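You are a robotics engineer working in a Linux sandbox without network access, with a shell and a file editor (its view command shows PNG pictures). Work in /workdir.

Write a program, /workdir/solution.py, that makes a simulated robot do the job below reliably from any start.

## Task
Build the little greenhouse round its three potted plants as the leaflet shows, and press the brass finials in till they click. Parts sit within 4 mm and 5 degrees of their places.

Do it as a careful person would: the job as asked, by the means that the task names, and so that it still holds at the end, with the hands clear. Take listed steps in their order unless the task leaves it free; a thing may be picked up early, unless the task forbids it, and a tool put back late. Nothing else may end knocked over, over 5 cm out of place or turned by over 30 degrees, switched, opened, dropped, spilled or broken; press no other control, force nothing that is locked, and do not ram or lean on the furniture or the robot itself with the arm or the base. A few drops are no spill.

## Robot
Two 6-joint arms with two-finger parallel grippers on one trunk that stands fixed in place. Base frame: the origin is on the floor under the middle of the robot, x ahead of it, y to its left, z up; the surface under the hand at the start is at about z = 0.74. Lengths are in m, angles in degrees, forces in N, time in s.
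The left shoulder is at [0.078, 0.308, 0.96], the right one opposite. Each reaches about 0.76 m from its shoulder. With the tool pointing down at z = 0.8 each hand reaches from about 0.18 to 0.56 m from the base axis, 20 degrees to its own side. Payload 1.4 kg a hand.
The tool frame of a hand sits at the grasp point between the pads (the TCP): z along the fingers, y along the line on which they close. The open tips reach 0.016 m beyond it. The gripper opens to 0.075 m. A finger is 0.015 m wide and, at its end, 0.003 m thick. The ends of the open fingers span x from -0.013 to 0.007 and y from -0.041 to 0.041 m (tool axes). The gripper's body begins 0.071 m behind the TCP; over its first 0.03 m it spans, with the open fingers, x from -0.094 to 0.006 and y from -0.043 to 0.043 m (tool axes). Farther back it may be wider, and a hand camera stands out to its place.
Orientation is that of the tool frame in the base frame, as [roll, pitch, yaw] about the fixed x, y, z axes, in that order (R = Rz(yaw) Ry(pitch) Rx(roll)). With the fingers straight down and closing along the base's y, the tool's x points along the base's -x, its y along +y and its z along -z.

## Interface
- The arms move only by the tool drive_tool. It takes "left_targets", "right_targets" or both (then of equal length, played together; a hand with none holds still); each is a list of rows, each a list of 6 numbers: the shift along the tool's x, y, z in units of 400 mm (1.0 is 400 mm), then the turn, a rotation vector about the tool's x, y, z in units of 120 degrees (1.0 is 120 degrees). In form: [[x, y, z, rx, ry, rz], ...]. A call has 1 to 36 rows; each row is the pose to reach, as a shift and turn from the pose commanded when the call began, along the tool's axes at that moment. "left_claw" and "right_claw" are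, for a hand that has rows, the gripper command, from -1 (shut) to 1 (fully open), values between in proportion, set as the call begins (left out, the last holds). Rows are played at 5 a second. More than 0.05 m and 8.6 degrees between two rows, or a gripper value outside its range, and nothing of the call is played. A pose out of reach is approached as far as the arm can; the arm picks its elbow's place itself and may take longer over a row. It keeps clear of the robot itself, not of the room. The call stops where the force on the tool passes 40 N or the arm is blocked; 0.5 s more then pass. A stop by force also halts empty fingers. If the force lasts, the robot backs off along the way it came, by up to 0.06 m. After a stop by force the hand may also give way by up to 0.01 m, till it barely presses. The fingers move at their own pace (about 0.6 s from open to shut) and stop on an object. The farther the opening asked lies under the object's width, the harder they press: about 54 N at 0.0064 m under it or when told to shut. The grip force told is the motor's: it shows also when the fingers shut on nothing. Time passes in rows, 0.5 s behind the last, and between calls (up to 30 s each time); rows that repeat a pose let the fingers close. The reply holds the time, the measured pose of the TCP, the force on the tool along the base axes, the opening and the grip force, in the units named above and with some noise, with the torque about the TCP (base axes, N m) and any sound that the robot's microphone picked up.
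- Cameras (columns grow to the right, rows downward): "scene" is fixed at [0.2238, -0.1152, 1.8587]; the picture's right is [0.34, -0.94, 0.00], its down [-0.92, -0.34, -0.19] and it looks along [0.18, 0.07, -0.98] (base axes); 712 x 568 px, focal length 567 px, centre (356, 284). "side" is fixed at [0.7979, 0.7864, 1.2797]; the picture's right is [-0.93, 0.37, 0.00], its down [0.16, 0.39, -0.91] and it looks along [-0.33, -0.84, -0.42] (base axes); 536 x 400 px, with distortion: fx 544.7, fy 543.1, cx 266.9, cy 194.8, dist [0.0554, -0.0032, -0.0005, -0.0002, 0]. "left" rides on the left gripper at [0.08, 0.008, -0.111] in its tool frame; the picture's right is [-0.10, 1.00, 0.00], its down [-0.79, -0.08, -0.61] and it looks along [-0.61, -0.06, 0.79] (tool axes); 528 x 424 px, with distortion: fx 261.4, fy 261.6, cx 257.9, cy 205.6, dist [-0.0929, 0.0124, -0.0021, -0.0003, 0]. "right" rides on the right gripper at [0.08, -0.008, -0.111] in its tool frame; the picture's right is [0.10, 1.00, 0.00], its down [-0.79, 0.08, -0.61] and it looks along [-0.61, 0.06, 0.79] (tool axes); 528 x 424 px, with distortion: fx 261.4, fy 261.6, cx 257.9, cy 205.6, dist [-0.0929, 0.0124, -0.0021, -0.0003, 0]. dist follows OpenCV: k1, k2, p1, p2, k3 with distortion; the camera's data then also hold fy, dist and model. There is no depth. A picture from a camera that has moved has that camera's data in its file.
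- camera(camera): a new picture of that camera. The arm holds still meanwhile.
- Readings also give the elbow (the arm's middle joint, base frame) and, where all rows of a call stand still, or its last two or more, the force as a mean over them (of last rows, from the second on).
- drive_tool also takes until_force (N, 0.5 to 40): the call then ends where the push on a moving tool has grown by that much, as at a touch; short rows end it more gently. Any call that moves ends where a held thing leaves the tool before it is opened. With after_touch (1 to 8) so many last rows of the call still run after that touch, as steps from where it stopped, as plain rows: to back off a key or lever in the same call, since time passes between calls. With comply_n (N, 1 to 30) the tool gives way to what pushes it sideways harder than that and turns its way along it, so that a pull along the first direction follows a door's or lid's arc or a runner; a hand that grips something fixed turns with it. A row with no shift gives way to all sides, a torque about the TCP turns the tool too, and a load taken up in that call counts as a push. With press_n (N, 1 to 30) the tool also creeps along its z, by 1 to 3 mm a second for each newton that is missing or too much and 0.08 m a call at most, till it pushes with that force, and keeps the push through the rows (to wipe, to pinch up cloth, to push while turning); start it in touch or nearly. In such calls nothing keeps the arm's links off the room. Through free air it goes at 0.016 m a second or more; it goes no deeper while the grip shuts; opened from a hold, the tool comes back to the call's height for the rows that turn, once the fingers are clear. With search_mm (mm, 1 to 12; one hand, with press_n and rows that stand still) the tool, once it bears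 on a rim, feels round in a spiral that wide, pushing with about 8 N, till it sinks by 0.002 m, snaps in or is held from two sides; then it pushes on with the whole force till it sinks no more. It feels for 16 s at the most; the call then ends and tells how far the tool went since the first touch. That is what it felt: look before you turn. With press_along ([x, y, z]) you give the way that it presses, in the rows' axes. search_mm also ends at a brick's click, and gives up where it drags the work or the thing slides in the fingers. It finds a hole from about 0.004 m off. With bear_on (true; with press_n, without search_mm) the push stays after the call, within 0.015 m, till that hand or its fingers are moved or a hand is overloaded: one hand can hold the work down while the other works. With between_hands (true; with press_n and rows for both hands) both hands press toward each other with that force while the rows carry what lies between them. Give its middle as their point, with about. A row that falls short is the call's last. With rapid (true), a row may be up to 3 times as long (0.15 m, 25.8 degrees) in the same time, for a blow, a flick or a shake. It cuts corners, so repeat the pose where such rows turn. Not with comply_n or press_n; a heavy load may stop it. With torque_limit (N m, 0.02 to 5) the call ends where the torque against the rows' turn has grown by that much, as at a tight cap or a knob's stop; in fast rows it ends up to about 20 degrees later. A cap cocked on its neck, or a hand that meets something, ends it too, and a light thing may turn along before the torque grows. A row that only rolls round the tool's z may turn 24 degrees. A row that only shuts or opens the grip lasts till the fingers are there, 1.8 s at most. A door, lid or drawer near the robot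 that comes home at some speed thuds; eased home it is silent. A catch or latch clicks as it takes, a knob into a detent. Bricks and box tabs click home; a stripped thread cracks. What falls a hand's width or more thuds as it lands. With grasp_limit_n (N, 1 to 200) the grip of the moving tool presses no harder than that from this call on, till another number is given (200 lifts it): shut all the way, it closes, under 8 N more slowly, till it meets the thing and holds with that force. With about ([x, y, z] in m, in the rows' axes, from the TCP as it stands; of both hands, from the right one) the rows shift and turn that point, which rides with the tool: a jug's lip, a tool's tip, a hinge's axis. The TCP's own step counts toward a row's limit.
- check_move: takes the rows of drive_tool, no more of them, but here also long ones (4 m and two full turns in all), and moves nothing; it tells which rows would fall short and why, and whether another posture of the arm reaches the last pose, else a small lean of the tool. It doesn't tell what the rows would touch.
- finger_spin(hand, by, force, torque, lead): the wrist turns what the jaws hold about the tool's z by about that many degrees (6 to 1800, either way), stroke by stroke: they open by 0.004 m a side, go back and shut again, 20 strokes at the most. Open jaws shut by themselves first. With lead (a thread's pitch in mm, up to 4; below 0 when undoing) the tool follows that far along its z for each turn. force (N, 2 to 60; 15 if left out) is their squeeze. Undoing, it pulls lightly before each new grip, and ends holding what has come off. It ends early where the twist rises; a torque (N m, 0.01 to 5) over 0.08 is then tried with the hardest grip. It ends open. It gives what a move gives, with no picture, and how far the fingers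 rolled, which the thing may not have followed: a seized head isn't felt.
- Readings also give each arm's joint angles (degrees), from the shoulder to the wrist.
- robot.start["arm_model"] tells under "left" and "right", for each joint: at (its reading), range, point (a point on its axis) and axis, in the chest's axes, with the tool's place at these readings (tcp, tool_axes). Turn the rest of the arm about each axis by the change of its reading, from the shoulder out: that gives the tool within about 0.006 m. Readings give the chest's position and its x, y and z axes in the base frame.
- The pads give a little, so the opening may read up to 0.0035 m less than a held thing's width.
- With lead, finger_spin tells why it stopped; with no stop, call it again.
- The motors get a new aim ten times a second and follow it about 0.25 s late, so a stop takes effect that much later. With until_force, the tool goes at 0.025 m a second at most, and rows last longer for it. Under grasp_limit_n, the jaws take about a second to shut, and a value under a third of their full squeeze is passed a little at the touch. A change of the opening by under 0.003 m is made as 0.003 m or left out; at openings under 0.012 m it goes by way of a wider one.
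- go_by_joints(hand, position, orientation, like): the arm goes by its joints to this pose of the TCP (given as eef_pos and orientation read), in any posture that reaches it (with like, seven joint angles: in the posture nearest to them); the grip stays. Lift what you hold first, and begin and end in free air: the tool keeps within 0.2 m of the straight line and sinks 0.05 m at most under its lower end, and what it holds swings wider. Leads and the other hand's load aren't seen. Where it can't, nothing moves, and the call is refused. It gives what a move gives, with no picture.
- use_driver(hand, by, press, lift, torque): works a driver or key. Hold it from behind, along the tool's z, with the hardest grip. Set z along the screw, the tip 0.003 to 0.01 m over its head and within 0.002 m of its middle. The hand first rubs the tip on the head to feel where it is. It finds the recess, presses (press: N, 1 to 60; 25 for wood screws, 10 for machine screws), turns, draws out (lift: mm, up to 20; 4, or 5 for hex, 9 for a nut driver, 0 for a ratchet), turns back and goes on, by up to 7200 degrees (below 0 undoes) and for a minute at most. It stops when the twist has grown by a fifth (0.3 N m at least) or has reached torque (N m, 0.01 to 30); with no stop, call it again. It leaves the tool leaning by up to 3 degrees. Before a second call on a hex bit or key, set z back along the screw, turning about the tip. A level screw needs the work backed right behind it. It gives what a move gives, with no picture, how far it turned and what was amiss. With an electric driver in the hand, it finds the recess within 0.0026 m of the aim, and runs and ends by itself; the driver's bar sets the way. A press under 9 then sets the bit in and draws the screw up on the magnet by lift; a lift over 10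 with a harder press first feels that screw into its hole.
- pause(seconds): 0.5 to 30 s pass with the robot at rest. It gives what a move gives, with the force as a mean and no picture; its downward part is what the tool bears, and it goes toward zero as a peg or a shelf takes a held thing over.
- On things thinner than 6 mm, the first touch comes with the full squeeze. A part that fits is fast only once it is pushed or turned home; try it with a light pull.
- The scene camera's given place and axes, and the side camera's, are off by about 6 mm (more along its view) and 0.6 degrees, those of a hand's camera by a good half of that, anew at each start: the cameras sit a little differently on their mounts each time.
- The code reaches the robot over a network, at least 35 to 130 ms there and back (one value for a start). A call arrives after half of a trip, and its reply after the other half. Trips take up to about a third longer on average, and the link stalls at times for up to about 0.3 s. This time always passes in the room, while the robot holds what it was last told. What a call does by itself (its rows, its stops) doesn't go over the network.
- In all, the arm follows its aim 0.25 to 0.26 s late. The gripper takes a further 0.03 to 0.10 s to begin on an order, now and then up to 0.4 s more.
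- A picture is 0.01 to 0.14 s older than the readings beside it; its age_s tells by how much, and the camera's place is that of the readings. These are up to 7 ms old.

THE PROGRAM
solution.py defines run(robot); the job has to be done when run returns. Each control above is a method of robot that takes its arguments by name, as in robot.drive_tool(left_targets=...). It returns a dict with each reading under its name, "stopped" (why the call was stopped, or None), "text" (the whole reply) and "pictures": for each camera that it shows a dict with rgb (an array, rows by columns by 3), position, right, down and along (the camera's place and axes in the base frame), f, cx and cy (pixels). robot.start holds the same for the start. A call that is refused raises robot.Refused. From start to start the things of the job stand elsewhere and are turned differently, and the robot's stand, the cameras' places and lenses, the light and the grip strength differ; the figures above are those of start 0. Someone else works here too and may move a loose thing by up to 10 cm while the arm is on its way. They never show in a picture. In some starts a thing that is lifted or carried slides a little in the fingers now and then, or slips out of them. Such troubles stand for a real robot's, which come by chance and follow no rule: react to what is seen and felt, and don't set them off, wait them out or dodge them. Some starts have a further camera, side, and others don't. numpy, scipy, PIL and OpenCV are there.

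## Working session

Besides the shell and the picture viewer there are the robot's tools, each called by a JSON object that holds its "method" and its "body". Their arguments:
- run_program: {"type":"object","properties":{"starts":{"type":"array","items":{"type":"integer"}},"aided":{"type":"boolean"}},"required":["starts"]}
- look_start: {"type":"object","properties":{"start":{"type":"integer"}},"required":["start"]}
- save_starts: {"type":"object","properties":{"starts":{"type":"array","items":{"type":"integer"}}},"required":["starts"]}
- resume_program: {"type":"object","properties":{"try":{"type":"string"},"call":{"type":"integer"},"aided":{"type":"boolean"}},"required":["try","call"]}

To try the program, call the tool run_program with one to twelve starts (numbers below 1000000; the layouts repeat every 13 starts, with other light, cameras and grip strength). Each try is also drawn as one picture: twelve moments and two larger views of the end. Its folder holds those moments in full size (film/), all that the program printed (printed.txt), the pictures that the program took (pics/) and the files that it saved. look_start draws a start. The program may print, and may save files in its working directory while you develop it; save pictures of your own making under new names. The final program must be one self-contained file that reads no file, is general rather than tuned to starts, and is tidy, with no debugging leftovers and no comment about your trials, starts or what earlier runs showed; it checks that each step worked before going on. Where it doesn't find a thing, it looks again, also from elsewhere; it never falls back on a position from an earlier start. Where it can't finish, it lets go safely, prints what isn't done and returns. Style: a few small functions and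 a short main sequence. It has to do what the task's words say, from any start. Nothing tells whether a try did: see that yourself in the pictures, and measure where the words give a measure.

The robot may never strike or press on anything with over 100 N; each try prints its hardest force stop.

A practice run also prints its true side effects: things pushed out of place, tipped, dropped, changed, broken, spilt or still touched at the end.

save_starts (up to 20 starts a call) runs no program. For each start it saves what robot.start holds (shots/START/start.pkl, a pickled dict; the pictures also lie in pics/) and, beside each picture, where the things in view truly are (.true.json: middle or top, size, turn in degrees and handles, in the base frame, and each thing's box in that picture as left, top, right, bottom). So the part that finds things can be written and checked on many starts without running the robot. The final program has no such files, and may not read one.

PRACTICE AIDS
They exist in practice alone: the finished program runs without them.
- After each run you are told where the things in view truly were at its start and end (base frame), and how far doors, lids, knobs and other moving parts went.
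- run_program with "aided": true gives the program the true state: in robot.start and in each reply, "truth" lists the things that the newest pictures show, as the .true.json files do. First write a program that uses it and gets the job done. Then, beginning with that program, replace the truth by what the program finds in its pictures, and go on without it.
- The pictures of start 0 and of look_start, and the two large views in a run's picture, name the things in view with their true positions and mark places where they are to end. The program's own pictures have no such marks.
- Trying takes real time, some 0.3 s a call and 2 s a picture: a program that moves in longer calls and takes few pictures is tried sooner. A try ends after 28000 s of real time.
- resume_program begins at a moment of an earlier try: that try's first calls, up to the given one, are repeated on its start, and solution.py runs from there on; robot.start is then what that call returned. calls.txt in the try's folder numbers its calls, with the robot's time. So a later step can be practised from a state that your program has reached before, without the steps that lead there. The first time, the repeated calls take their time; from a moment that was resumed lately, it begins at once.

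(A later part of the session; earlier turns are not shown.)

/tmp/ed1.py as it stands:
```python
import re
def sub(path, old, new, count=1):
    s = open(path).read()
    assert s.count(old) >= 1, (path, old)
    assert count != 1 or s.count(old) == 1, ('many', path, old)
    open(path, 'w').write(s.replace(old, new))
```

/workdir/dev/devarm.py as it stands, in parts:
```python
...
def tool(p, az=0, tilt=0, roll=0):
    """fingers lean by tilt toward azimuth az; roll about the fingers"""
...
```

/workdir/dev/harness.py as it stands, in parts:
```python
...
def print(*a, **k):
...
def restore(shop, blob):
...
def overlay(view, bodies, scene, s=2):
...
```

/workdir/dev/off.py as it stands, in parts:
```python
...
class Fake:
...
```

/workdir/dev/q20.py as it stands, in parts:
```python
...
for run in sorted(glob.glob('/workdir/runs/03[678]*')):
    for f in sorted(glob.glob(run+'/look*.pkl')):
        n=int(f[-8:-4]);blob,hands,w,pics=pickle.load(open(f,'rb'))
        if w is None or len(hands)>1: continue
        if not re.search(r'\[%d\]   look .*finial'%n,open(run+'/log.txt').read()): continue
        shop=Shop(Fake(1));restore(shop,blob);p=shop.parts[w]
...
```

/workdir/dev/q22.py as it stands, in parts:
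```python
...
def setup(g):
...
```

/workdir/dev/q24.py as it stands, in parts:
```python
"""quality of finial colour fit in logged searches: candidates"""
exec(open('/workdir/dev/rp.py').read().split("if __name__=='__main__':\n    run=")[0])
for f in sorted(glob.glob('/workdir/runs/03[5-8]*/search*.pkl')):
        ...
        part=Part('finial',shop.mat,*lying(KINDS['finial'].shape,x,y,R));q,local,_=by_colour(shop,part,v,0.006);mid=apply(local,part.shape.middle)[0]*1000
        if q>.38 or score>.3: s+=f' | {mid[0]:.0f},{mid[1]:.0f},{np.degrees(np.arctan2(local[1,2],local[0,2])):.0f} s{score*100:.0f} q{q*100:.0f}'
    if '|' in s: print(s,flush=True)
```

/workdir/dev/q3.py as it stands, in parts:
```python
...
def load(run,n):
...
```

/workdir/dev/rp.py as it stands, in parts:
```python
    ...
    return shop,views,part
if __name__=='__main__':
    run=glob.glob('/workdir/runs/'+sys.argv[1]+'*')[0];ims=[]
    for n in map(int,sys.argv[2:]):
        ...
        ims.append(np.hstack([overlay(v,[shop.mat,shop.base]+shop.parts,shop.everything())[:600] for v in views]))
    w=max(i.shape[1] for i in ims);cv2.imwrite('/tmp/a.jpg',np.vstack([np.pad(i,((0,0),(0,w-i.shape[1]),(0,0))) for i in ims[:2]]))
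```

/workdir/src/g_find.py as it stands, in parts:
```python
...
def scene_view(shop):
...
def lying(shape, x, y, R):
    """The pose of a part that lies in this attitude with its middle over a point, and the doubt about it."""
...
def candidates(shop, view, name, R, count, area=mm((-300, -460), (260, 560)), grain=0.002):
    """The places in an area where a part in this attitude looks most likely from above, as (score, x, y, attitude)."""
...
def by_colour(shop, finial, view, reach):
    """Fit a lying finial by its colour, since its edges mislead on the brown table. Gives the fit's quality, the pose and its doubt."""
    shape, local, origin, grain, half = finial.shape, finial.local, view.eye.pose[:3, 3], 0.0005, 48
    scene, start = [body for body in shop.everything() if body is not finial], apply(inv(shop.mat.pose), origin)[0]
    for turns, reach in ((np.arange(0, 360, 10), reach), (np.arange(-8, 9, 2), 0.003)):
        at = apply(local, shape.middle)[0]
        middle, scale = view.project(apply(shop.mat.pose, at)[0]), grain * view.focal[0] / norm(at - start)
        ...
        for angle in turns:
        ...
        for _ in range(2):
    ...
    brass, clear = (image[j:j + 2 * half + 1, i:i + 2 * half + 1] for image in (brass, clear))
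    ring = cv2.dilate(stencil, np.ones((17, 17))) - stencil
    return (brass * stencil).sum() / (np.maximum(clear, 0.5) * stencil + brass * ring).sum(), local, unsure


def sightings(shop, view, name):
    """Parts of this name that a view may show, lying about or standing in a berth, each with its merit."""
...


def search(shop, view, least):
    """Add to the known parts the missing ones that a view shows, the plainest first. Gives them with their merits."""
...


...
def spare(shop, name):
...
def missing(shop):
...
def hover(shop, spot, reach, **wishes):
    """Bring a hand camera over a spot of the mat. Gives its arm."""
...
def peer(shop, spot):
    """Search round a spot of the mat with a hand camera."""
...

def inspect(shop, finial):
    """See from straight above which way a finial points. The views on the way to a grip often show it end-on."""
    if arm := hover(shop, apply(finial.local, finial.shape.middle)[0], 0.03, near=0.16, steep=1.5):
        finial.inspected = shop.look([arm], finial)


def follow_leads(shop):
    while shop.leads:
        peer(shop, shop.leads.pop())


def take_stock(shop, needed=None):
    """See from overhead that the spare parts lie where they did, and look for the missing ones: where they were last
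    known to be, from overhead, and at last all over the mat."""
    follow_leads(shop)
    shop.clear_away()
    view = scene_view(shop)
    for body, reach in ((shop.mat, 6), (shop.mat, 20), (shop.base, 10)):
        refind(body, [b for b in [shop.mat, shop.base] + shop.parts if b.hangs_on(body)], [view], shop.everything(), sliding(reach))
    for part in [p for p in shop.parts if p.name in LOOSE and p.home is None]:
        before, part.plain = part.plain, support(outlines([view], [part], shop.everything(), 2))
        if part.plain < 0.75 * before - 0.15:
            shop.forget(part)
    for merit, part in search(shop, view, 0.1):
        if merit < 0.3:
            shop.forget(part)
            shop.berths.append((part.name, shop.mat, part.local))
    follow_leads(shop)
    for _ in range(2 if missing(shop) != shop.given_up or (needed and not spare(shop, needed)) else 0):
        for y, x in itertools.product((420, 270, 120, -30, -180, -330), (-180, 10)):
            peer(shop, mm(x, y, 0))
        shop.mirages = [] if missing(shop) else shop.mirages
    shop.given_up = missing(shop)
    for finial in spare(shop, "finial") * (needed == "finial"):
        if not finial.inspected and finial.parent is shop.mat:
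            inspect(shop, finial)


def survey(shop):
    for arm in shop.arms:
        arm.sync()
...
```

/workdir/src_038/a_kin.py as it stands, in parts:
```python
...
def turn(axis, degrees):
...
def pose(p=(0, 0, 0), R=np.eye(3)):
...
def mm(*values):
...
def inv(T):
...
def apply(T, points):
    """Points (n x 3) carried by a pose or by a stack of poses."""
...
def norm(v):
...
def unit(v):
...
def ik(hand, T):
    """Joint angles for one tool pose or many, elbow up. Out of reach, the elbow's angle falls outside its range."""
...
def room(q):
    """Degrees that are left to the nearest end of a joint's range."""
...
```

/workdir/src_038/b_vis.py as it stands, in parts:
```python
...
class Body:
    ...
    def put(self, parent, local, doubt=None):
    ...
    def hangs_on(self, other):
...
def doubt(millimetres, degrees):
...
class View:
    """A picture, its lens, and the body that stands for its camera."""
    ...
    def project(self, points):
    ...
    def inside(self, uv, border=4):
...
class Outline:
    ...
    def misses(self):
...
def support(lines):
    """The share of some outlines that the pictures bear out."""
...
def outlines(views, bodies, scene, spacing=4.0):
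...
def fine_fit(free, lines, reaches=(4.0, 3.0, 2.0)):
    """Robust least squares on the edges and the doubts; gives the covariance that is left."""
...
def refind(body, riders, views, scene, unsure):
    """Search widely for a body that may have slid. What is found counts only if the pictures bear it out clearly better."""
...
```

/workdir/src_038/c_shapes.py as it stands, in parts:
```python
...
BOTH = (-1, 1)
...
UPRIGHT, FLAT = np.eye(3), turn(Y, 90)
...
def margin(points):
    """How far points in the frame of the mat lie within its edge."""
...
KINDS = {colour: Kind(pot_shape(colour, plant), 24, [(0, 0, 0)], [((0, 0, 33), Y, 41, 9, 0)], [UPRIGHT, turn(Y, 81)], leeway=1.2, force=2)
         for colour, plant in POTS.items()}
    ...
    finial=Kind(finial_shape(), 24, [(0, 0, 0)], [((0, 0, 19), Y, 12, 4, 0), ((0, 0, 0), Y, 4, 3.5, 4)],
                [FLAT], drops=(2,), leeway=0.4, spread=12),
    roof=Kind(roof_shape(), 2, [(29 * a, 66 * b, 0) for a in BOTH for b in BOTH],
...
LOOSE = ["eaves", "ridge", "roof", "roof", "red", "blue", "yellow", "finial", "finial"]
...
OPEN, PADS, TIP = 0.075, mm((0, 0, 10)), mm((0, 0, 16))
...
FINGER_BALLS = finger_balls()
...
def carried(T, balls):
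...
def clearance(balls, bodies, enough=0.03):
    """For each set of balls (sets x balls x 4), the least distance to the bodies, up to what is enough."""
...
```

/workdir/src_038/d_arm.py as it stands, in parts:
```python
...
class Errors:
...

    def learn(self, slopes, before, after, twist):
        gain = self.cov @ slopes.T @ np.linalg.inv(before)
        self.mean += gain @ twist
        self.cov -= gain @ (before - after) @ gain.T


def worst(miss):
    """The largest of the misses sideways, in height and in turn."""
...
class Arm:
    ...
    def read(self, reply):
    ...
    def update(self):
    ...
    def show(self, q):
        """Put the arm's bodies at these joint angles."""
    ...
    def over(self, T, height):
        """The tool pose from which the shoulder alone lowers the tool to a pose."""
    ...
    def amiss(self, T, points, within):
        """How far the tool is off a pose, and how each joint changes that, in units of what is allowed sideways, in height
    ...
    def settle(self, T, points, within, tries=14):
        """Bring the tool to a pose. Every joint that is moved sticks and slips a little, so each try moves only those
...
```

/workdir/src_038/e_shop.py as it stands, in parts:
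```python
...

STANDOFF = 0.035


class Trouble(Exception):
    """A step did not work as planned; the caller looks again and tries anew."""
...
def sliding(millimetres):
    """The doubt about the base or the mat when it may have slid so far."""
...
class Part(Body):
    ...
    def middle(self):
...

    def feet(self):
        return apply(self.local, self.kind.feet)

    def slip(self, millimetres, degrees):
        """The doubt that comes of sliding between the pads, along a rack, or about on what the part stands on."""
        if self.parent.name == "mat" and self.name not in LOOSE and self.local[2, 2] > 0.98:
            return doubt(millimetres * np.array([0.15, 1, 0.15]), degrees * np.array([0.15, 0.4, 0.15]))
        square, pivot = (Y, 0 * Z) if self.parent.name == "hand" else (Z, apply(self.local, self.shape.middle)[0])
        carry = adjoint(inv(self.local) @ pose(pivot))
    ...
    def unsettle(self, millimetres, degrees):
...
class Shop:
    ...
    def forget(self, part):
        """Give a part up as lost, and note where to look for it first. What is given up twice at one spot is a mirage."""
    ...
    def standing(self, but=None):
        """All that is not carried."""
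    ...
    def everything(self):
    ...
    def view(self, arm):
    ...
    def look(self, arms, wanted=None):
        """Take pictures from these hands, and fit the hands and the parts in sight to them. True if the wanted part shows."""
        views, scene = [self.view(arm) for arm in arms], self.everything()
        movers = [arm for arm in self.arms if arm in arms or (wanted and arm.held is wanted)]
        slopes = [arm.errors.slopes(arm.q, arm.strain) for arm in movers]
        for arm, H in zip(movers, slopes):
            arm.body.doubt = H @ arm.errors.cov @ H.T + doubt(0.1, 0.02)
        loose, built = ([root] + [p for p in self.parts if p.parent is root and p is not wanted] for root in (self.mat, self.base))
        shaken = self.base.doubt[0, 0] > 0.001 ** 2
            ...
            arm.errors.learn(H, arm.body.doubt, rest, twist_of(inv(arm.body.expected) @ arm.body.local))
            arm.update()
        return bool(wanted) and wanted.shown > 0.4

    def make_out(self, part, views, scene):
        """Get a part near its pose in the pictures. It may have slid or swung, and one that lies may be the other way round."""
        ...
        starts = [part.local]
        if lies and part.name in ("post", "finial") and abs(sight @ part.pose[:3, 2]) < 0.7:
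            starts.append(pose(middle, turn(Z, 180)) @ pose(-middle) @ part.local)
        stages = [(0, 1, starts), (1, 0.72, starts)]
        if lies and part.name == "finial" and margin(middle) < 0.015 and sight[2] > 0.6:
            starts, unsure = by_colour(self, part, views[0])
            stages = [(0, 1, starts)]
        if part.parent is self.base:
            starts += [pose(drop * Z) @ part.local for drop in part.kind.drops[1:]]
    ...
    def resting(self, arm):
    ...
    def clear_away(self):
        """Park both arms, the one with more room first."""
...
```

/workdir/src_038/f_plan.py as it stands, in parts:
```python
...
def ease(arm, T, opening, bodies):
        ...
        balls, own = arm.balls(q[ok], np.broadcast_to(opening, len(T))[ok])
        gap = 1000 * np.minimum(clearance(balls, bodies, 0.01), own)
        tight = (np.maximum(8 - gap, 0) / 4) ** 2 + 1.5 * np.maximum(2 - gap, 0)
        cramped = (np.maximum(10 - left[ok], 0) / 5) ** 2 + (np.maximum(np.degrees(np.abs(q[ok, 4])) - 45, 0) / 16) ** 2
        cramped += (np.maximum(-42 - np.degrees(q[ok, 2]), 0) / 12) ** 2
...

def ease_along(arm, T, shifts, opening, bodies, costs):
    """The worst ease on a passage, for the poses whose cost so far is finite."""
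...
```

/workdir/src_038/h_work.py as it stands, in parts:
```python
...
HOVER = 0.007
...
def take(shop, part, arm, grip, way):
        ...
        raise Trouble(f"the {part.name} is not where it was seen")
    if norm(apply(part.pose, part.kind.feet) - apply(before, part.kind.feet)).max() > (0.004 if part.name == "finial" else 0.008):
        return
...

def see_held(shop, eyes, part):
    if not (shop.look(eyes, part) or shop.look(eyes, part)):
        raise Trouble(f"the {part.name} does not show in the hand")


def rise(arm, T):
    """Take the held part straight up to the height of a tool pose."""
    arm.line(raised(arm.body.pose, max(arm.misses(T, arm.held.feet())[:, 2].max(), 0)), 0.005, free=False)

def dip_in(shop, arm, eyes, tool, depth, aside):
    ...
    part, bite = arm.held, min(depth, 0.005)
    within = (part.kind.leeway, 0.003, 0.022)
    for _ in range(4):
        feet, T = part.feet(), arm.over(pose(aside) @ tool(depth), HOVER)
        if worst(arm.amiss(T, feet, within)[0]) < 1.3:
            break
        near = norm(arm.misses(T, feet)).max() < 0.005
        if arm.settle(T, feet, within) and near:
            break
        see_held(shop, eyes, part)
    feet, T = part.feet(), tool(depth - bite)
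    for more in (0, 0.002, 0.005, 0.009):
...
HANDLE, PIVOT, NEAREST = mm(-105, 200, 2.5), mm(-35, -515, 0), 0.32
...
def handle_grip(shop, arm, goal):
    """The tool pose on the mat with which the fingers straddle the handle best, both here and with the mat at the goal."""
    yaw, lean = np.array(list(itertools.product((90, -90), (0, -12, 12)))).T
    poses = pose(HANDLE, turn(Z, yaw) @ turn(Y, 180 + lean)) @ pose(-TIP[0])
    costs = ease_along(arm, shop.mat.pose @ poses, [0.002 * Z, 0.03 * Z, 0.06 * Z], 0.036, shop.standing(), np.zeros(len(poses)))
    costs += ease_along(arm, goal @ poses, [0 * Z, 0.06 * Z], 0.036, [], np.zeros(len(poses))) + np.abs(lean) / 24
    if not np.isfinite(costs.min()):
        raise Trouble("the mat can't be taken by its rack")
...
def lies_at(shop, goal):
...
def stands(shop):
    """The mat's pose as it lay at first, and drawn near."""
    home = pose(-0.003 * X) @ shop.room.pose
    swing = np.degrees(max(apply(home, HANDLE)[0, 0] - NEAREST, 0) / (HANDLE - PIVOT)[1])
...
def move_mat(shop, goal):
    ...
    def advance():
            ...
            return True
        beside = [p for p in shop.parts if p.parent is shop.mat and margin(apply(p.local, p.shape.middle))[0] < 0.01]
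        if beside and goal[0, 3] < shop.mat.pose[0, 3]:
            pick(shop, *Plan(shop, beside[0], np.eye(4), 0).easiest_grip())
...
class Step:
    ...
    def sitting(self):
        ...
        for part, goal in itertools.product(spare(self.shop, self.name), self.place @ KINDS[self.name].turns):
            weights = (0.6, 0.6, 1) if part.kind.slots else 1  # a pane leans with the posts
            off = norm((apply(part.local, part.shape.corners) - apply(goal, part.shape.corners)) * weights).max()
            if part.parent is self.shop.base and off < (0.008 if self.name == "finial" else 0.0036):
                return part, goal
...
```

```bash
cd /workdir; head -22 src/a_kin.py; cat > /tmp/e2.py <<'EOF'
exec(open('/tmp/ed1.py').read())
C,D,E,F,G,H,I=(f'src/{n}.py' for n in 'c_shapes d_arm e_shop f_plan g_find h_work i_main'.split())
sub(G,'''    ring = cv2.dilate(stencil, np.ones((17, 17))) - stencil
    return (brass * stencil).sum() / (np.maximum(clear, 0.5) * stencil + brass * ring).sum(), local, unsure
''','''    along = 30 * unit(np.subtract(*view.project(apply(shop.mat.pose @ local, mm((0, 0, 0), (0, 0, 30))))))
    streak = sum(cv2.warpAffine(stencil, np.c_[np.eye(2), s * along], stencil.shape) for s in BOTH)  # a wooden edge goes on, a finial ends
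    ring = cv2.dilate(stencil, np.ones((17, 17))) - stencil
    return (brass * (stencil - 0.4 * streak)).sum() / (np.maximum(clear, 0.5) * stencil + brass * ring).sum(), local, unsure
''')
EOF
python /tmp/e2.py; sed -i "s/if q>.38 or score>.3:/if q>.3 or score>.4:/" dev/q24.py; python dev/q24.py c > /tmp/c.txt; python dev/q24.py o > /tmp/o.txt
python - <<'EOF'
import re
for f in ('/tmp/c.txt','/tmp/o.txt'):
    R=[(int(m[3]),int(m[4]),m[0],m[1],l.split()[0]) for l in open(f) for m in re.findall(r'(-?\d+),(-?\d+),(-?\d+) s(\d+) q(-?\d+)',l)]
    print(f,len(R));seen=set()
    for s,q,x,y,w in sorted(R,key=lambda r:-r[0]*(40+r[1])):
        k=(w.split(':')[0],int(x)//12,int(y)//12,s//8,q//8)
        if k not in seen and s*(40+q)>1500: print(f'{w[1:].split(":")[0]}({x},{y})s{s}q{q}',end=' ')
        seen.add(k)
    print()
EOF
cat > dev/q23.py <<'EOF'
exec(open('/workdir/dev/q22.py').read().split("if __name__=='__main__' and")[0])
R={}
for r,n,m,g in D:
    shop,v,part=setup(g);part.inspected=False
    q,local,_=by_colour(shop,part,v,0.015);mid=apply(local,part.shape.middle)[0]*1000
    R.setdefault(r,[]).append(f'{q*100:.0f}'+(f'({n}:{mid[0]:.0f},{mid[1]:.0f},{mid[2]:.0f})' if q<.4 or '038_start23' in r else ''))
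for r in R: print(r,*R[r])
EOF
python dev/q23.py
```

```text
"""Builds the little greenhouse: finds the parts, plans grips for both arms, and sets each part under the hand cameras."""
import contextlib
import copy
import itertools
from collections import Counter

import cv2
import numpy as np
from scipy.linalg import block_diag
from scipy.spatial.transform import Rotation

# ---------------------------------------------------------------- poses and arm kinematics

X, Y, Z = np.eye(3)
HANDS = ("left", "right")
SIDE = {"left": 1, "right": -1}
SHOULDER, SHOULDER_OUT, UPPER_ARM, FOREARM = np.array([0.06, 0.3, 0.96]), 0.02, 0.264, (0.245, 0, 0.06)
WRIST, HAND, HAND_OFFSET = 0.074, 0.1663, 0.044
JOINT_AXES = (2, 1, 1, 1, 2, 0)
JOINT_SIGNS = {"left": np.array([-1, 1, 1, 1, 1, -1]), "right": np.array([1, 1, 1, 1, -1, 1])}
JOINT_ZERO = np.array([0, 0, 90, 0, 90, 0])
LOW, HIGH = np.radians([-148, -88, -64, -88, -88, -118]), np.radians([148, 118, 85, 88, 88, 118])
/tmp/c.txt 267
8.21(116,-106)s59q71 7.16(-161,-78)s62q63 8.21(116,-109)s59q59 8.21(116,-108)s55q66 7.20(-227,194)s53q65 7.16(-161,-77)s50q71 7.20(-227,196)s57q56 6.51(-224,187)s56q56 7.20(-227,194)s58q52 7.16(-161,-79)s56q55 8.38(-225,188)s52q57 8.21(117,-110)s57q48 8.38(-224,186)s46q69 8.21(116,-110)s58q46 6.51(-91,333)s58q44 7.20(-227,193)s55q47 8.21(116,-110)s55q47 7.20(-226,194)s45q66 8.21(68,-112)s58q42 8.21(117,-107)s47q60 8.38(-224,188)s47q60 8.21(69,-111)s53q46 8.21(69,-113)s57q39 6.51(-91,335)s55q40 7.25(-224,187)s50q48 8.21(116,-111)s57q37 8.21(69,-113)s55q39 8.21(116,-110)s55q38 8.38(-224,189)s52q42 8.21(-234,214)s50q44 8.38(-224,186)s56q34 8.38(-223,183)s58q31 7.20(-226,194)s54q36 7.25(-224,186)s46q48 8.38(-224,186)s52q37 8.21(-233,214)s46q47 6.51(-91,333)s50q38 8.21(117,-108)s39q60 8.21(-234,214)s49q39 8.38(-225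,187)s55q30 7.25(-224,186)s45q44 8.21(101,-182)s49q37 8.21(117,-110)s47q40 8.21(116,-111)s54q29 8.21(-233,214)s47q39 8.38(-223,188)s47q38 8.21(116,-107)s32q71 8.23(-119,399)s34q63 8.21(116,-109)s47q34 8.21(69,-113)s47q32 7.20(-227,194)s32q65 8.38(-224,188)s36q53 8.38(-222,181)s47q31 7.25(-223,186)s45q34 7.25(-225,188)s34q57 8.23(-257,381)s43q36 7.25(-224,186)s45q31 8.21(-234,214)s46q28 8.21(-234,214)s38q42 8.23(-107,404)s32q57 6.7(-242,186)s41q35 8.21(116,-106)s27q72 8.38(-225,193)s42q31 8.38(-224,185)s27q70 8.21(116,-108)s28q66 8.38(-225,193)s41q32 7.25(-224,189)s38q32 8.21(-233,215)s38q31 7.20(-227,193)s25q66 8.38(-164,-416)s33q38 7.25(-225,183)s30q42 8.38(-163,-418)s27q42 6.51(-259,-102)s31q31 7.20(-226,189)s21q64 7.25(-225,188)s22q57 8.38(-265,-81)s29q33 7.20(-227,193)s20q64 8.38(-224,182)s24q45 8.38(-225,188)s21q57 8.38(-223,186)s28q32 7.25(-264,91)s23q46 8.38(-225,185)s21q52 8.38(-224,185)s18q64 7.20(-227,193)s19q54 7.25(-290,122)s21q44 7.25(-263,-96)s24q33 7.20(-227,192)s17q62 8.23(-120,398)s17q61 7.25(-268,339)s23q30 8.21(115,-106)s16q58 7.16(-205,135)s22q31 8.21(-61,-225)s19q41 
/tmp/o.txt 71
5.9(-194,170)s57q45 7.35(-194,170)s54q46 5.9(-196,262)s57q41 7.35(-196,262)s54q43 6.28(-8,141)s53q42 8.23(-119,399)s53q42 7.16(-17,150)s51q43 7.16(-115,331)s50q43 8.38(-91,331)s52q38 7.16(-121,326)s47q45 7.16(-162,-78)s47q43 5.11(-79,160)s48q40 5.0(-80,331)s44q47 7.20(-126,102)s44q46 5.1(-199,288)s46q42 7.35(-205,262)s46q42 6.7(-126,102)s43q44 5.0(-201,252)s43q43 6.18(-184,115)s44q41 8.21(116,-111)s42q42 6.51(-90,335)s47q32 6.28(-63,154)s43q37 6.51(-84,327)s43q36 8.21(-161,331)s39q43 5.1(-19,323)s43q33 8.23(-257,382)s40q37 7.25(-87,329)s39q38 6.28(-174,454)s41q34 8.23(-256,382)s39q37 5.11(-197,58)s38q37 8.41(-174,456)s40q31 6.18(-209,312)s35q38 8.21(69,-113)s34q36 6.28(-242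,293)s34q35 6.51(-225,193)s34q32 7.20(-228,193)s33q31 8.41(-244,294)s32q31 8.21(-233,214)s30q35 8.38(-225,193)s30q33 7.25(-223,184)s31q30 8.21(-188,32)s27q40 8.38(-225,192)s29q30 7.25(-222,117)s26q37 8.38(-225,191)s28q30 6.18(-218,-220)s22q44 8.41(202,-416)s21q33 
036_start18 49 51 52 50
036_start28 53 55 59 51 54 56 58
036_start51 47 45 44 42 47 46
036_start7 35(166:-227,195,-3) 36(168:-228,194,-3) 40(170:-227,194,-3) 36(172:-228,195,-3) 45 47 45
037_start16 55 65 74 71 52 53 54 55 59 63 67 67 66 66 65 66 67 69
037_start20 50 58 57 49 49 51 50 51 54 64 71 72 59 59 61 68 73 72 60 62 61 67 65 49 51 50 52 53 50 52 52 63 69 69 70 51 52 52 54 54 54 55 56 54 57 57 59
037_start25 51 52 45 48 47 56 3(1787:-216,239,6) 3(1788:-215,239,6)
037_start35 51 52 51 47 50 57
038_start21 53 54 53 54 51 52 53 54 53 53 51 52 42 42 53 52 48 55 59 58 59 61 53 49 64 62 63 60 53 53 55 59 65 70 65 52 49 50 51 52 52 47 49 42 59 42 48 43 45 44 18(1933:-260,153,-3) 16(1936:-268,166,-3) 19(1937:-271,169,-3) 4(2011:-263,185,-3) 3(2016:-251,138,-3) 3(2017:-251,138,-3) 54 48 41 46 9(2086:-257,191,-3) 3(2091:-251,140,-3) 3(2092:-251,140,-3)
038_start23 52(149:-119,399,6) 52(150:-119,399,6) 66(156:-120,398,6) 66(157:-120,398,6) 50(167:-256,382,-3) 50(168:-256,382,-3) 69(178:-120,398,6) 75(180:-120,398,6) 71(182:-119,399,6) 50(206:-256,382,-3) 53(208:-256,382,-3) 56(210:-256,382,-3) 52(1305:-127,-318,6) 55(1308:-169,-79,6) 66(1315:-170,-80,6) 64(1317:-170,-80,6) 65(1319:-170,-80,6) 66(1321:-170,-79,6) 64(1323:-170,-79,6) 51(1388:-127,-318,6) 53(1390:-127,-318,6) 55(1392:-128,-318,6)
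038_start38 45 45 60 60 48 48 41 41 34(381:-223,182,-3) 43 41 42 43 42 42 55 42 42 41 43 43 42 42 57 41 41 56 64 64 64 50 50 51 58 58 62 69 73 72
038_start41 38(201:-174,454,-3) 37(207:-175,454,-3) 39(209:-175,454,-3) 50 37(233:-242,293,-3) 47 50 55 47 48 48 49 51 61 67 66 68 67 73 79 76
```

```bash
cd /workdir; cat > /tmp/e3.py <<'EOF'
exec(open('/tmp/ed1.py').read())
C,D,E,F,G,H,I=(f'src/{n}.py' for n in 'c_shapes d_arm e_shop f_plan g_find h_work i_main'.split())
# ---- look
sub(E,'''STANDOFF = 0.035
''','''STANDOFF, BRASSY = 0.035, 0.27
''')
sub(E,'''    def feet(self):
        return apply(self.local, self.kind.feet)
''','''    def feet(self):
        return apply(self.local, self.kind.feet)

    @property
    def tiny(self):
        """True for a finial that lies about. It is told by its colour, not by its edges."""
        return self.name == "finial" and self.parent.name == "mat"
''')
sub(E,'''        views, scene = [self.view(arm) for arm in arms], self.everything()
        movers = [arm for arm in self.arms if arm in arms or (wanted and arm.held is wanted)]
''','''        views = [self.view(arm) for arm in arms]
        if not (wanted and wanted.tiny):
            self.fit(arms, views, wanted)
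            return bool(wanted) and wanted.shown > 0.4
        self.fit(arms, views, None)
        wanted.shown, local, unsure = by_colour(self, wanted, views[0], 0.015)
        if wanted.shown > BRASSY:
            wanted.put(self.mat, local, unsure)
        return wanted.shown > BRASSY

    def fit(self, arms, views, wanted):
        scene, movers = self.everything(), [arm for arm in self.arms if arm in arms or (wanted and arm.held is wanted)]
''')
sub(E,'''[p for p in self.parts if p.parent is root and p is not wanted] for root''','''[p for p in self.parts if p.parent is root and p is not wanted and not p.tiny] for root''')
sub(E,'''            arm.update()
        return bool(wanted) and wanted.shown > 0.4
''','''            arm.update()
''')
sub(E,'''        if lies and part.name in ("post", "finial") and abs(sight @ part.pose[:3, 2]) < 0.7:''','''        if lies and part.name == "post" and abs(sight @ part.pose[:3, 2]) < 0.7:''')
sub(E,'''        if lies and part.name == "finial" and margin(middle) < 0.015 and sight[2] > 0.6:
            starts, unsure = by_colour(self, part, views[0])
            stages = [(0, 1, starts)]
''','')
# ---- sightings
s=open(G).read();a=s.index('def sightings');b=s.index('def search')
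s=s[:a]+'''def bear_out(shop, view, part):
    """Fit a guessed part to a view. Gives the share of it that shows."""
    scene = shop.everything() + [part]
    if part.tiny:
        quality, local, unsure = by_colour(shop, part, view, 0.006)
        part.put(shop.mat, local, unsure)
        return quality
    if view.eye is not shop.overhead and part.parent is shop.mat and outlines([view], [part], scene, 2):
        shop.make_out(part, [view], scene)
    if lines := outlines([view], [part], scene, 2):
        fine_fit([part], lines, (2.5, 2.0))
        part.put(part.parent, part.local, part.doubt)
    return support(lines)


def sightings(shop, view, name):
    """Parts of this name that a view may show, lying about or standing in a berth, each with its merit."""
    kind, close, found = KINDS[name], view.eye is not shop.overhead, []
    guesses = [(score, Part(name, shop.mat, *lying(kind.shape, x, y, attitude))) for R in kind.rests[:1 + close]
               for score, x, y, attitude in candidates(shop, view, name, R, 5)]
    guesses += [(None, Part(name, parent, place, doubt(1.5, 1.5))) for what, parent, place in shop.berths if what == name and close]
    taken = 2 * [p.middle() for p in shop.parts] + [apply(shop.mat.pose, spot)[0] for spot in shop.mirages]
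    others = [body for body in shop.standing() if body is not shop.room]
    for score, part in guesses:
        borne = bear_out(shop, view, part) if view.inside(view.project(part.middle()), -60) else 0
        part.plain = 0 if close else borne
        if borne <= 0 or sum(norm(part.middle() - place) < 0.012 for place in taken) >= 2:
            continue
        free = clearance(carried(pose(0.005 * Z) @ part.pose, kind.balls)[None], others)[0] > -0.005
        if score is None:
            found.append((2.5 * (borne - 0.45) * (not part.tiny), part))
        elif free and borne > (BRASSY if part.tiny else 0.5) * close:
            found.append((score * (0.4 + borne) + 0.5 * max(borne - 0.7, 0), part))
    return found


'''+s[b:]
a=s.index('def inspect');b=s.index('def survey')
s=s[:a]+'''def inspect(shop, finial):
    """See from straight above which way a finial points. The views on the way to a grip often show it end-on."""
    arm = hover(shop, apply(finial.local, finial.shape.middle)[0], 0.03, near=0.16, steep=1.5)
    if arm and not shop.look([arm], finial):
        shop.forget(finial)
    finial.inspected = True


def follow_leads(shop):
    while (new := [p for p in shop.parts if p.tiny and not p.inspected]) or shop.leads:
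        inspect(shop, new[0]) if new else peer(shop, shop.leads.pop())


def off_place(part, goal):
    weights = (0.6, 0.6, 1) if part.kind.slots else 1  # a pane leans with the posts
    return norm((apply(part.local, part.shape.corners) - apply(goal, part.shape.corners)) * weights).max()


def review(shop, part):
    """Look closely at a part that was built in. If it is gone or has shifted, its step is open again."""
    for steep in (0.9, 0.6):
        arm = hover(shop, apply(inv(shop.mat.pose), part.middle())[0], 0.05, steep=steep)
        part.unsettle(2, 2)
        if not arm or (shop.look([arm], part) and off_place(part, part.home) < 0.0045):
            return
    part.home = None
    if part.shown <= 0.4:
        shop.forget(part)


def take_stock(shop, needed=None):
    """See from overhead that the spare parts and the top of the house lie as they did, and look for the missing parts:
    where they were last known to be, from overhead, and at last all over the mat."""
    follow_leads(shop)
    shop.clear_away()
    view, scene = scene_view(shop), shop.everything()
    for body, reach in ((shop.mat, 6), (shop.mat, 20), (shop.base, 10)):
        refind(body, [b for b in [shop.mat, shop.base] + shop.parts if b.hangs_on(body)], [view], scene, sliding(reach))
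    for part in [p for p in shop.parts if p.name in LOOSE and p.home is None]:
        before = part.plain
        part.plain = by_colour(shop, part, view, 0.006)[0] if part.tiny else support(outlines([view], [part], scene, 2))
        if part.plain < 0.75 * before - 0.15:
            shop.forget(part)
    doubted = [p for p in shop.parts if p.name in ("ridge", "roof") and p.home is not None and support(outlines([view], [p], scene, 2)) < 0.6]
    for merit, part in search(shop, view, 0.1):
        if merit < 0.3:
            shop.forget(part)
            shop.berths.append((part.name, shop.mat, part.local))
    for part in doubted:
        review(shop, part)
    follow_leads(shop)
    for _ in range(2 if missing(shop) != shop.given_up or (needed and not spare(shop, needed)) else 0):
        shop.leads = [mm(x, y, 0) for y, x in itertools.product((-330, -180, -30, 120, 270, 420), (10, -180))]
        follow_leads(shop)
        shop.mirages = [] if missing(shop) else shop.mirages
    shop.given_up = missing(shop)


'''+s[b:]
open(G,'w').write(s)
# ---- work
sub(C,'''[FLAT], drops=(2,), leeway=0.4, spread=12)''','''[FLAT], drops=(2,), leeway=0.4, force=0, spread=12)''')
sub(H,'''(0.004 if part.name == "finial" else 0.008)''','''(0.005 if part.tiny else 0.008)''')
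sub(H,'''            weights = (0.6, 0.6, 1) if part.kind.slots else 1  # a pane leans with the posts
            off = norm((apply(part.local, part.shape.corners) - apply(goal, part.shape.corners)) * weights).max()
            if part.parent is self.shop.base and off < (0.008 if self.name == "finial" else 0.0036):''','''            if part.parent is self.shop.base and off_place(part, goal) < (0.008 if self.name == "finial" else 0.0036):''')
sub(H,'''        beside = [p for p in shop.parts if p.parent is shop.mat and margin(apply(p.local, p.shape.middle))[0] < 0.01]
''','''        middles = {p: apply(p.local, p.shape.middle)[0] for p in shop.parts if p.parent is shop.mat}
        beside = [p for p, middle in middles.items() if margin(middle) < 0.01 and middle[0] < 0.1]
''')
sub(H,'home = pose(-0.003 * X)','home = pose(-0.007 * X)')
sub(H,'''def see_held(shop, eyes, part):
    if not (shop.look(eyes, part) or shop.look(eyes, part)):
        raise Trouble(f"the {part.name} does not show in the hand")
''','''def see_held(shop, eyes, part):
    """Look at the held part. Gives how far from their supposed places over the base its feet turn out to be."""
    feet = lambda: apply(inv(shop.base.pose) @ part.pose, part.kind.feet)
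    before = feet()
    if not (shop.look(eyes, part) or shop.look(eyes, part)):
        raise Trouble(f"the {part.name} does not show in the hand")
    return norm((feet() - before) * (1, 1, 0.5)).max()
''')
sub(H,'''    within = (part.kind.leeway, 0.003, 0.022)
    for _ in range(4):
        feet, T = part.feet(), arm.over(pose(aside) @ tool(depth), HOVER)
        if worst(arm.amiss(T, feet, within)[0]) < 1.3:
            break
        near = norm(arm.misses(T, feet)).max() < 0.005
        if arm.settle(T, feet, within) and near:
            break
        see_held(shop, eyes, part)
''','''    within, sure = (part.kind.leeway, 0.003, 0.022), True
    for _ in range(4):
        feet, T = part.feet(), arm.over(pose(aside) @ tool(depth), HOVER)
        if sure and worst(arm.amiss(T, feet, within)[0]) < 1.3:
            break
        near = norm(arm.misses(T, feet)).max() < 0.005
        if arm.settle(T, feet, within) and near and sure:
            break
        sure = see_held(shop, eyes, part) < 0.0015
''')
sub(D,'''        self.mean += gain @ twist
        self.cov -= gain @ (before - after) @ gain.T
''','''        change, surprise = gain @ twist, twist @ np.linalg.solve(before, twist)
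        self.mean += change
        self.cov += (1 - 12 / max(surprise, 12)) * np.outer(change, change) - gain @ (before - after) @ gain.T
''')
sub(D,'''    def learn(self, slopes, before, after, twist):
''','''    def learn(self, slopes, before, after, twist):
        """Take in what a look has shown. After a surprise some doubt stays, so that the next look can undo it."""
''')
sub(F,'''        gap = 1000 * np.minimum(clearance(balls, bodies, 0.01), own)
        tight = (np.maximum(8 - gap, 0) / 4) ** 2 + 1.5 * np.maximum(2 - gap, 0)
''','''        bulk = 1000 * clearance(balls[:, 2 * len(FINGER_BALLS):], bodies, 0.02)
        gap = np.minimum(1000 * np.minimum(clearance(balls[:, :2 * len(FINGER_BALLS)], bodies, 0.01), own), bulk)
        tight = (np.maximum(8 - gap, 0) / 4) ** 2 + 1.5 * np.maximum(2 - gap, 0) + (np.maximum(20 - bulk, 0) / 8) ** 2
''')
sub(H,'''    yaw, lean = np.array(list(itertools.product((90, -90), (0, -12, 12)))).T
    poses = pose(HANDLE, turn(Z, yaw) @ turn(Y, 180 + lean)) @ pose(-TIP[0])
    costs = ease_along(arm, shop.mat.pose @ poses, [0.002 * Z, 0.03 * Z, 0.06 * Z], 0.036, shop.standing(), np.zeros(len(poses)))
    costs += ease_along(arm, goal @ poses, [0 * Z, 0.06 * Z], 0.036, [], np.zeros(len(poses))) + np.abs(lean) / 24
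''','''    yaw, lean = np.array(list(itertools.product((90, -90), (0, -12, 12, -24, 24)))).T
    poses = pose(HANDLE, turn(Z, yaw) @ turn(Y, 180 + lean)) @ pose(-TIP[0])
    costs = ease_along(arm, shop.mat.pose @ poses, [0.002 * Z, 0.03 * Z, 0.06 * Z], 0.036, shop.standing(), np.zeros(len(poses)))
    costs += ease_along(arm, goal @ poses, [0 * Z, 0.06 * Z], 0.036, [], np.zeros(len(poses))) + np.abs(lean) / 24
    house = [p for p in shop.parts if p.home is not None]
    for mat in (shop.mat.pose, goal):
        balls = carried(shop.mat.pose @ inv(mat), arm.balls(arm.ik(mat @ poses), 0.036)[0])
        costs += 150 * (0.04 - clearance(balls, house, 0.04))
''')
EOF
python /tmp/e3.py; cat > dev/q19.py <<'EOF'
exec(open('/workdir/dev/rp.py').read().split("if __name__=='__main__':\n    run=")[0])
for run in sorted(glob.glob('/workdir/runs/03[78]*')):
    L=[l for l in open(run+'/log.txt') if l.split('] ',1)[-1].startswith('slide')]
    for l in L[:1]+L[-1:]:
        n=int(l[1:l.index(']')]);f=min(f for f in glob.glob(run+'/look*.pkl') if int(f[-8:-4])>n)
        blob=pickle.load(open(f,'rb'))[0];shop=Shop(Fake(1));restore(shop,blob);arm=shop.arms[0];home,near=stands(shop);goal=near if lies_at(shop,home) else home
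        g=handle_grip(shop,arm,goal);house=[p for p in shop.parts if p.home is not None]
        print(run[-11:],n,len(house),'z',g[:3,2].round(2),'x',g[:3,0].round(1),[(int(1000*clearance(carried(shop.mat.pose@inv(m),arm.balls(arm.ik(m@g)[None],.036)[0]),house,.08)[0]),int(arm.room(arm.ik(m@g)))) for m in (shop.mat.pose,goal)])
EOF
python dev/q19.py
```

```text
037_start16 157 3 z [ 0.  0. -1.] x [-0. -1. -0.] [(64, 26), (64, 9)]Traceback (most recent call last):
  File "/workdir/dev/q19.py", line 5, in <module>
    n=int(l[1:l.index(']')]);f=min(f for f in glob.glob(run+'/look*.pkl') if int(f[-8:-4])>n)
                               ~~~^^^^^^^^^^^^^^^^^^^^^^^^^^^^^^^^^^^^^^^^^^^^^^^^^^^^^^^^^^^
ValueError: min() iterable argument is empty
```

```bash
cd /workdir; sed -i 's/f=min(f for f in glob.glob(run+.\/look\*.pkl.) if int(f\[-8:-4\])>n)/f=min(glob.glob(run+"\/look*.pkl"),key=lambda f:abs(int(f[-8:-4])-n-3))/' dev/q19.py; python dev/q19.py; cat > dev/q25.py <<'EOF'
"""overhead support of built ridge/roofs in scene pictures"""
exec(open('/workdir/dev/rp.py').read().split("if __name__=='__main__':\n    run=")[0])
import re
for run in sorted(glob.glob('/workdir/runs/03[78]*')):
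    s=run[-11:];looks=sorted(glob.glob(run+'/look*.pkl'))
    for f in sorted(glob.glob(run+'/pics/*scene.png')):
        n=int(re.search(r'(\d+)_scene',f)[1]);nx=[l for l in looks if int(l[-8:-4])>n]
        if n<900 or not nx: continue
        shop=Shop(Fake(1));restore(shop,pickle.load(open(nx[0],'rb'))[0])
        for a in shop.arms: a.show(shop.resting(a))
        top=[p for p in shop.parts if p.name in ('ridge','roof') and p.home is not None]
        if not top: continue
        p=json.load(open(f[:-3]+'json'));p['rgb']=cv2.imread(f)[...,::-1];v=View(p,shop.overhead)
        s+=f' {n}:'+','.join(f'{support(outlines([v],[p],shop.everything(),2))*100:.0f}' for p in top)
    print(s)
EOF
ls runs/038_start41/pics | tail -4; cat runs/038_start41/pics/$(ls runs/038_start41/pics | grep scene.json | tail -1) | head -c 400; python dev/q25.py
```

```text
037_start16 157 3 z [ 0.  0. -1.] x [-0. -1. -0.] [(64, 26), (64, 9)]
037_start16 1329 19 z [ 0.  -0.4 -0.9] x [-0.   0.9 -0.4] [(56, 37), (56, 31)]
037_start20 503 3 z [ 0. -0. -1.] x [-0.  1. -0.] [(56, 37), (56, 51)]
037_start20 1416 19 z [ 0.  -0.4 -0.9] x [-0.   0.9 -0.4] [(56, 44), (56, 45)]
037_start25 270 3 z [ 0. -0. -1.] x [-0.  1. -0.] [(56, 39), (56, 54)]
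037_start25 1781 16 z [ 0.  -0.4 -0.9] x [-0.   0.9 -0.4] [(53, 37), (53, 41)]
037_start35 147 3 z [ 0.  0. -1.] x [-0. -1. -0.] [(66, 27), (66, 23)]
037_start35 975 16 z [ 0.  -0.4 -0.9] x [-0.   0.9 -0.4] [(57, 30), (57, 35)]
038_start21 541 3 z [ 0. -0. -1.] x [-0.  1. -0.] [(57, 44), (57, 53)]
038_start21 1294 15 z [ 0.  -0.4 -0.9] x [-0.   0.9 -0.4] [(56, 44), (56, 50)]
038_start23 226 3 z [ 0. -0. -1.] x [-0.  1. -0.] [(55, 42), (55, 46)]
038_start23 1552 19 z [ 0.  -0.4 -0.9] x [-0.   0.9 -0.4] [(56, 36), (56, 31)]
038_start38 715 3 z [ 0. -0. -1.] x [-0.  1. -0.] [(56, 38), (56, 54)]
038_start38 1950 19 z [ 0.  -0.4 -0.9] x [-0.   0.9 -0.4] [(56, 42), (56, 38)]
038_start41 259 3 z [ 0. -0. -1.] x [-0.  1. -0.] [(53, 40), (53, 49)]
038_start41 1514 19 z [ 0.  -0.4 -0.9] x [-0.   0.9 -0.4] [(56, 48), (56, 55)]
993_left.json
993_left.png
995_left.json
995_left.png
{"position": [0.0396, -0.0735, 2.2779], "right": [0.1698, -0.9855, 0.0], "down": [-0.9629, -0.1659, -0.2126], "along": [0.2095, 0.0361, -0.9771], "f": 780.3, "cx": 356.0, "cy": 284.0, "age_s": 0.105}037_start16 1008:82 1083:18 1106:20 1117:19 1134:86 1166:58 1280:84,21 948:4 993:82
037_start20 1170:24 1206:89 1284:89 1359:87,14
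037_start25 1494:4 1548:86 1559:80 1565:82 1739:91 1740:91 1747:91 1806:18 1842:91 1853:91 1906:92
037_start35 1009:27 1010:26 1011:27 1032:93 1098:91,16 936:91
038_start21 1300:23 1338:6 1349:8 1374:84 1450:31 1579:31 1636:31 1694:27 1707:21 1717:21 1727:22 1824:22 1834:22 1844:21 1941:23 1951:23 1961:23 2003:22 2085:23
038_start23 1357:81 1441:79 1516:83,23
038_start38 1726:3 1781:87 1846:86 1907:85,7
038_start41 1290:15 1330:89 1406:88 1435:87 1491:88,3
```

```bash
cd /workdir; ls runs/038_start23/pics/*scene.png runs/038_start41/pics/*scene.png runs/038_start38/pics/*scene.png| grep -E '/1[4-9][0-9][0-9]' | tr '\n' ' '; grep -E 'stock|=== 1[5-8]|slide|END' runs/038_start23/log.txt | tail -9 | cut -c1-100; grep -E 'stock|=== 1[5-8]|slide|END' runs/038_start41/log.txt | tail -9 | cut -c1-100
```

```text
runs/038_start23/pics/1441_scene.png runs/038_start23/pics/1516_scene.png runs/038_start23/pics/1561_scene.png runs/038_start23/pics/1610_scene.png runs/038_start23/pics/1638_scene.png runs/038_start38/pics/1406_scene.png runs/038_start38/pics/1464_scene.png runs/038_start38/pics/1535_scene.png runs/038_start38/pics/1597_scene.png runs/038_start38/pics/1636_scene.png runs/038_start38/pics/1687_scene.png runs/038_start38/pics/1726_scene.png runs/038_start38/pics/1781_scene.png runs/038_start38/pics/1846_scene.png runs/038_start38/pics/1907_scene.png runs/038_start38/pics/1962_scene.png runs/038_start41/pics/1406_scene.png runs/038_start41/pics/1435_scene.png runs/038_start41/pics/1491_scene.png runs/038_start41/pics/1530_scene.png runs/038_start41/pics/1567_scene.png runs/038_start41/pics/1593_scene.png [1385]   stock ro 0.98 ro 0.98 fi 0.76
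[1451] === 17 roof t=2206 real=1673
[1458]   stock ro 0.98 ro 0.98
[1498] === 18 roof t=2292 real=1736
[1503]   stock ro 0.98
[1552]   stock 
[1552] slide ('mat at', ([-84.2,  -4.2,  10.2]), 'handle left', ([115.1,  26. ,   0. ]))
[1580]   stock 
[1580] END t=2439 real=1862 mat [-3.1  4.3  0.6]
[1382]   stock ro 0.96 ro 0.98 fi 0.74
[1433] === 17 roof t=2158 real=1602
[1438]   stock ro 0.96 ro 0.99
[1472] === 18 roof t=2221 real=1654
[1477]   stock ro 0.96
[1514]   stock 
[1514] slide ('mat at', ([-64. ,   1. ,   7.4]), 'handle left', ([85.9, 13.8,  0. ]))
[1540]   stock 
[1540] END t=2347 real=1759 mat [-3.5  0.8  0.6]
```

```bash
cd /workdir; cat > dev/q25.py <<'EOF'
"""overhead support of built ridge/roofs in the last scene pictures"""
exec(open('/workdir/dev/rp.py').read().split("if __name__=='__main__':\n    run=")[0])
import re
tiles=[]
for run in sorted(glob.glob('/workdir/runs/03[78]*')):
    s=run[-11:];looks=sorted(glob.glob(run+'/look*.pkl'))
    pics=sorted(glob.glob(run+'/pics/*scene.png'),key=lambda f:int(re.search(r'(\d+)_scene',f)[1]))
    stocks=[int(l[1:l.index(']')]) for l in open(run+'/log.txt') if '  stock' in l]
    for k,(f,n) in enumerate(list(zip(pics[::-1],stocks[::-1]))[:3]):
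        nx=[l for l in looks if int(l[-8:-4])>n] or looks[-1:]
        shop=Shop(Fake(1));restore(shop,pickle.load(open(nx[0],'rb'))[0])
        for a in shop.arms: a.show(shop.resting(a))
        top=[p for p in shop.parts if p.name in ('ridge','roof') and p.home is not None]
        if not top: continue
        p=json.load(open(f[:-3]+'json'));p['rgb']=cv2.imread(f)[...,::-1];v=View(p,shop.overhead)
        if k==0 and int(nx[0][-8:-4])<n: shop.mat.put(None,pose(-.003*X)@shop.room.pose)
        for body, reach in ((shop.mat, 6), (shop.mat, 20), (shop.base, 10)):
            refind(body, [b for b in [shop.mat, shop.base] + shop.parts if b.hangs_on(body)], [v], shop.everything(), sliding(reach))
        s+=f' {n}:'+','.join(f'{support(outlines([v],[p],shop.everything(),2))*100:.0f}' for p in top)
        if k==0:
            c=v.project(top[0].middle());im=overlay(v,top,shop.everything(),3);tiles.append(cv2.getRectSubPix(im,(420,300),tuple(c*3)))
    print(s)
tiles+=[0*tiles[0]]*(-len(tiles)%4)
cv2.imwrite('/tmp/a.jpg',np.vstack([np.hstack(tiles[i:i+4]) for i in range(0,len(tiles),4)]))
EOF
python dev/q25.py
```

```text
Traceback (most recent call last):
  File "/workdir/dev/q25.py", line 21, in <module>
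    c=v.project(top[0].middle());im=overlay(v,top,shop.everything(),3);tiles.append(cv2.getRectSubPix(im,(420,300),tuple(c*3)))
                                    ~~~~~~~^^^^^^^^^^^^^^^^^^^^^^^^^^^
  File "<string>", line 45, in overlay
AttributeError: 'View' object has no attribute 'raw'
```

View /tmp/a.jpg

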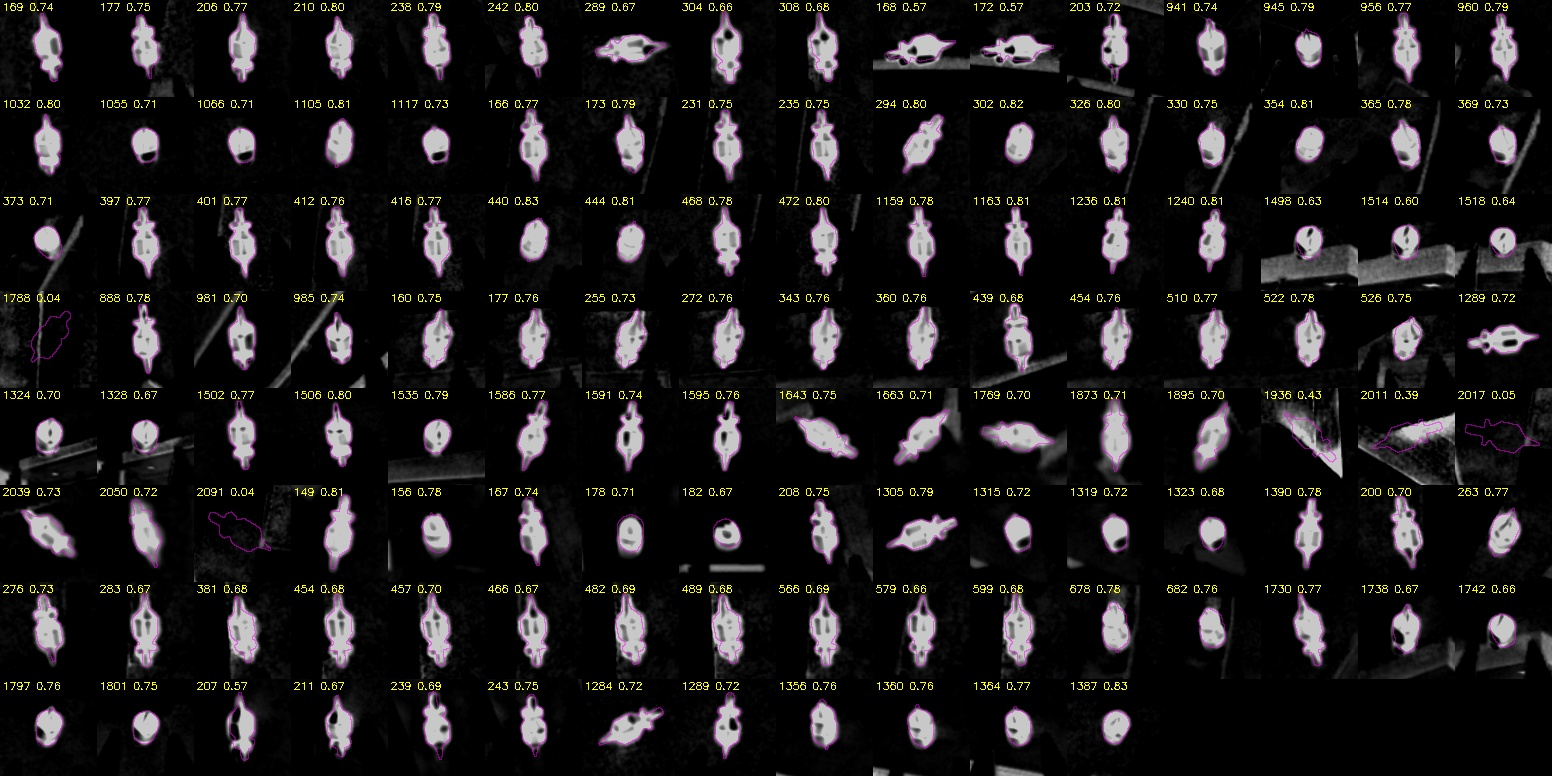

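```bash
cd /workdir; sed -i "s/v=View(p,shop.overhead)$/v=View(p,shop.overhead);v.raw=p['rgb']/" dev/q25.py; python dev/q25.py
```

```text
037_start16 1332:56,80,91 1303:71,77,85 1302:71,78,85
037_start20 1419:91,95,91 1386:68,85,92 1385:68,86,90
037_start25 1949:91 1896:92 1845:92
037_start35 1087:94,71 1043:94 978:95
038_start21 2086:25 2050:16 2039:16
038_start23 1580:77,92,80 1552:86,83,90 1503:80,91
038_start38 1980:51,83,30 1950:54,87,20 1908:79,23
038_start41 1540:93,14,70 1514:52,86,42 1477:92,51
```

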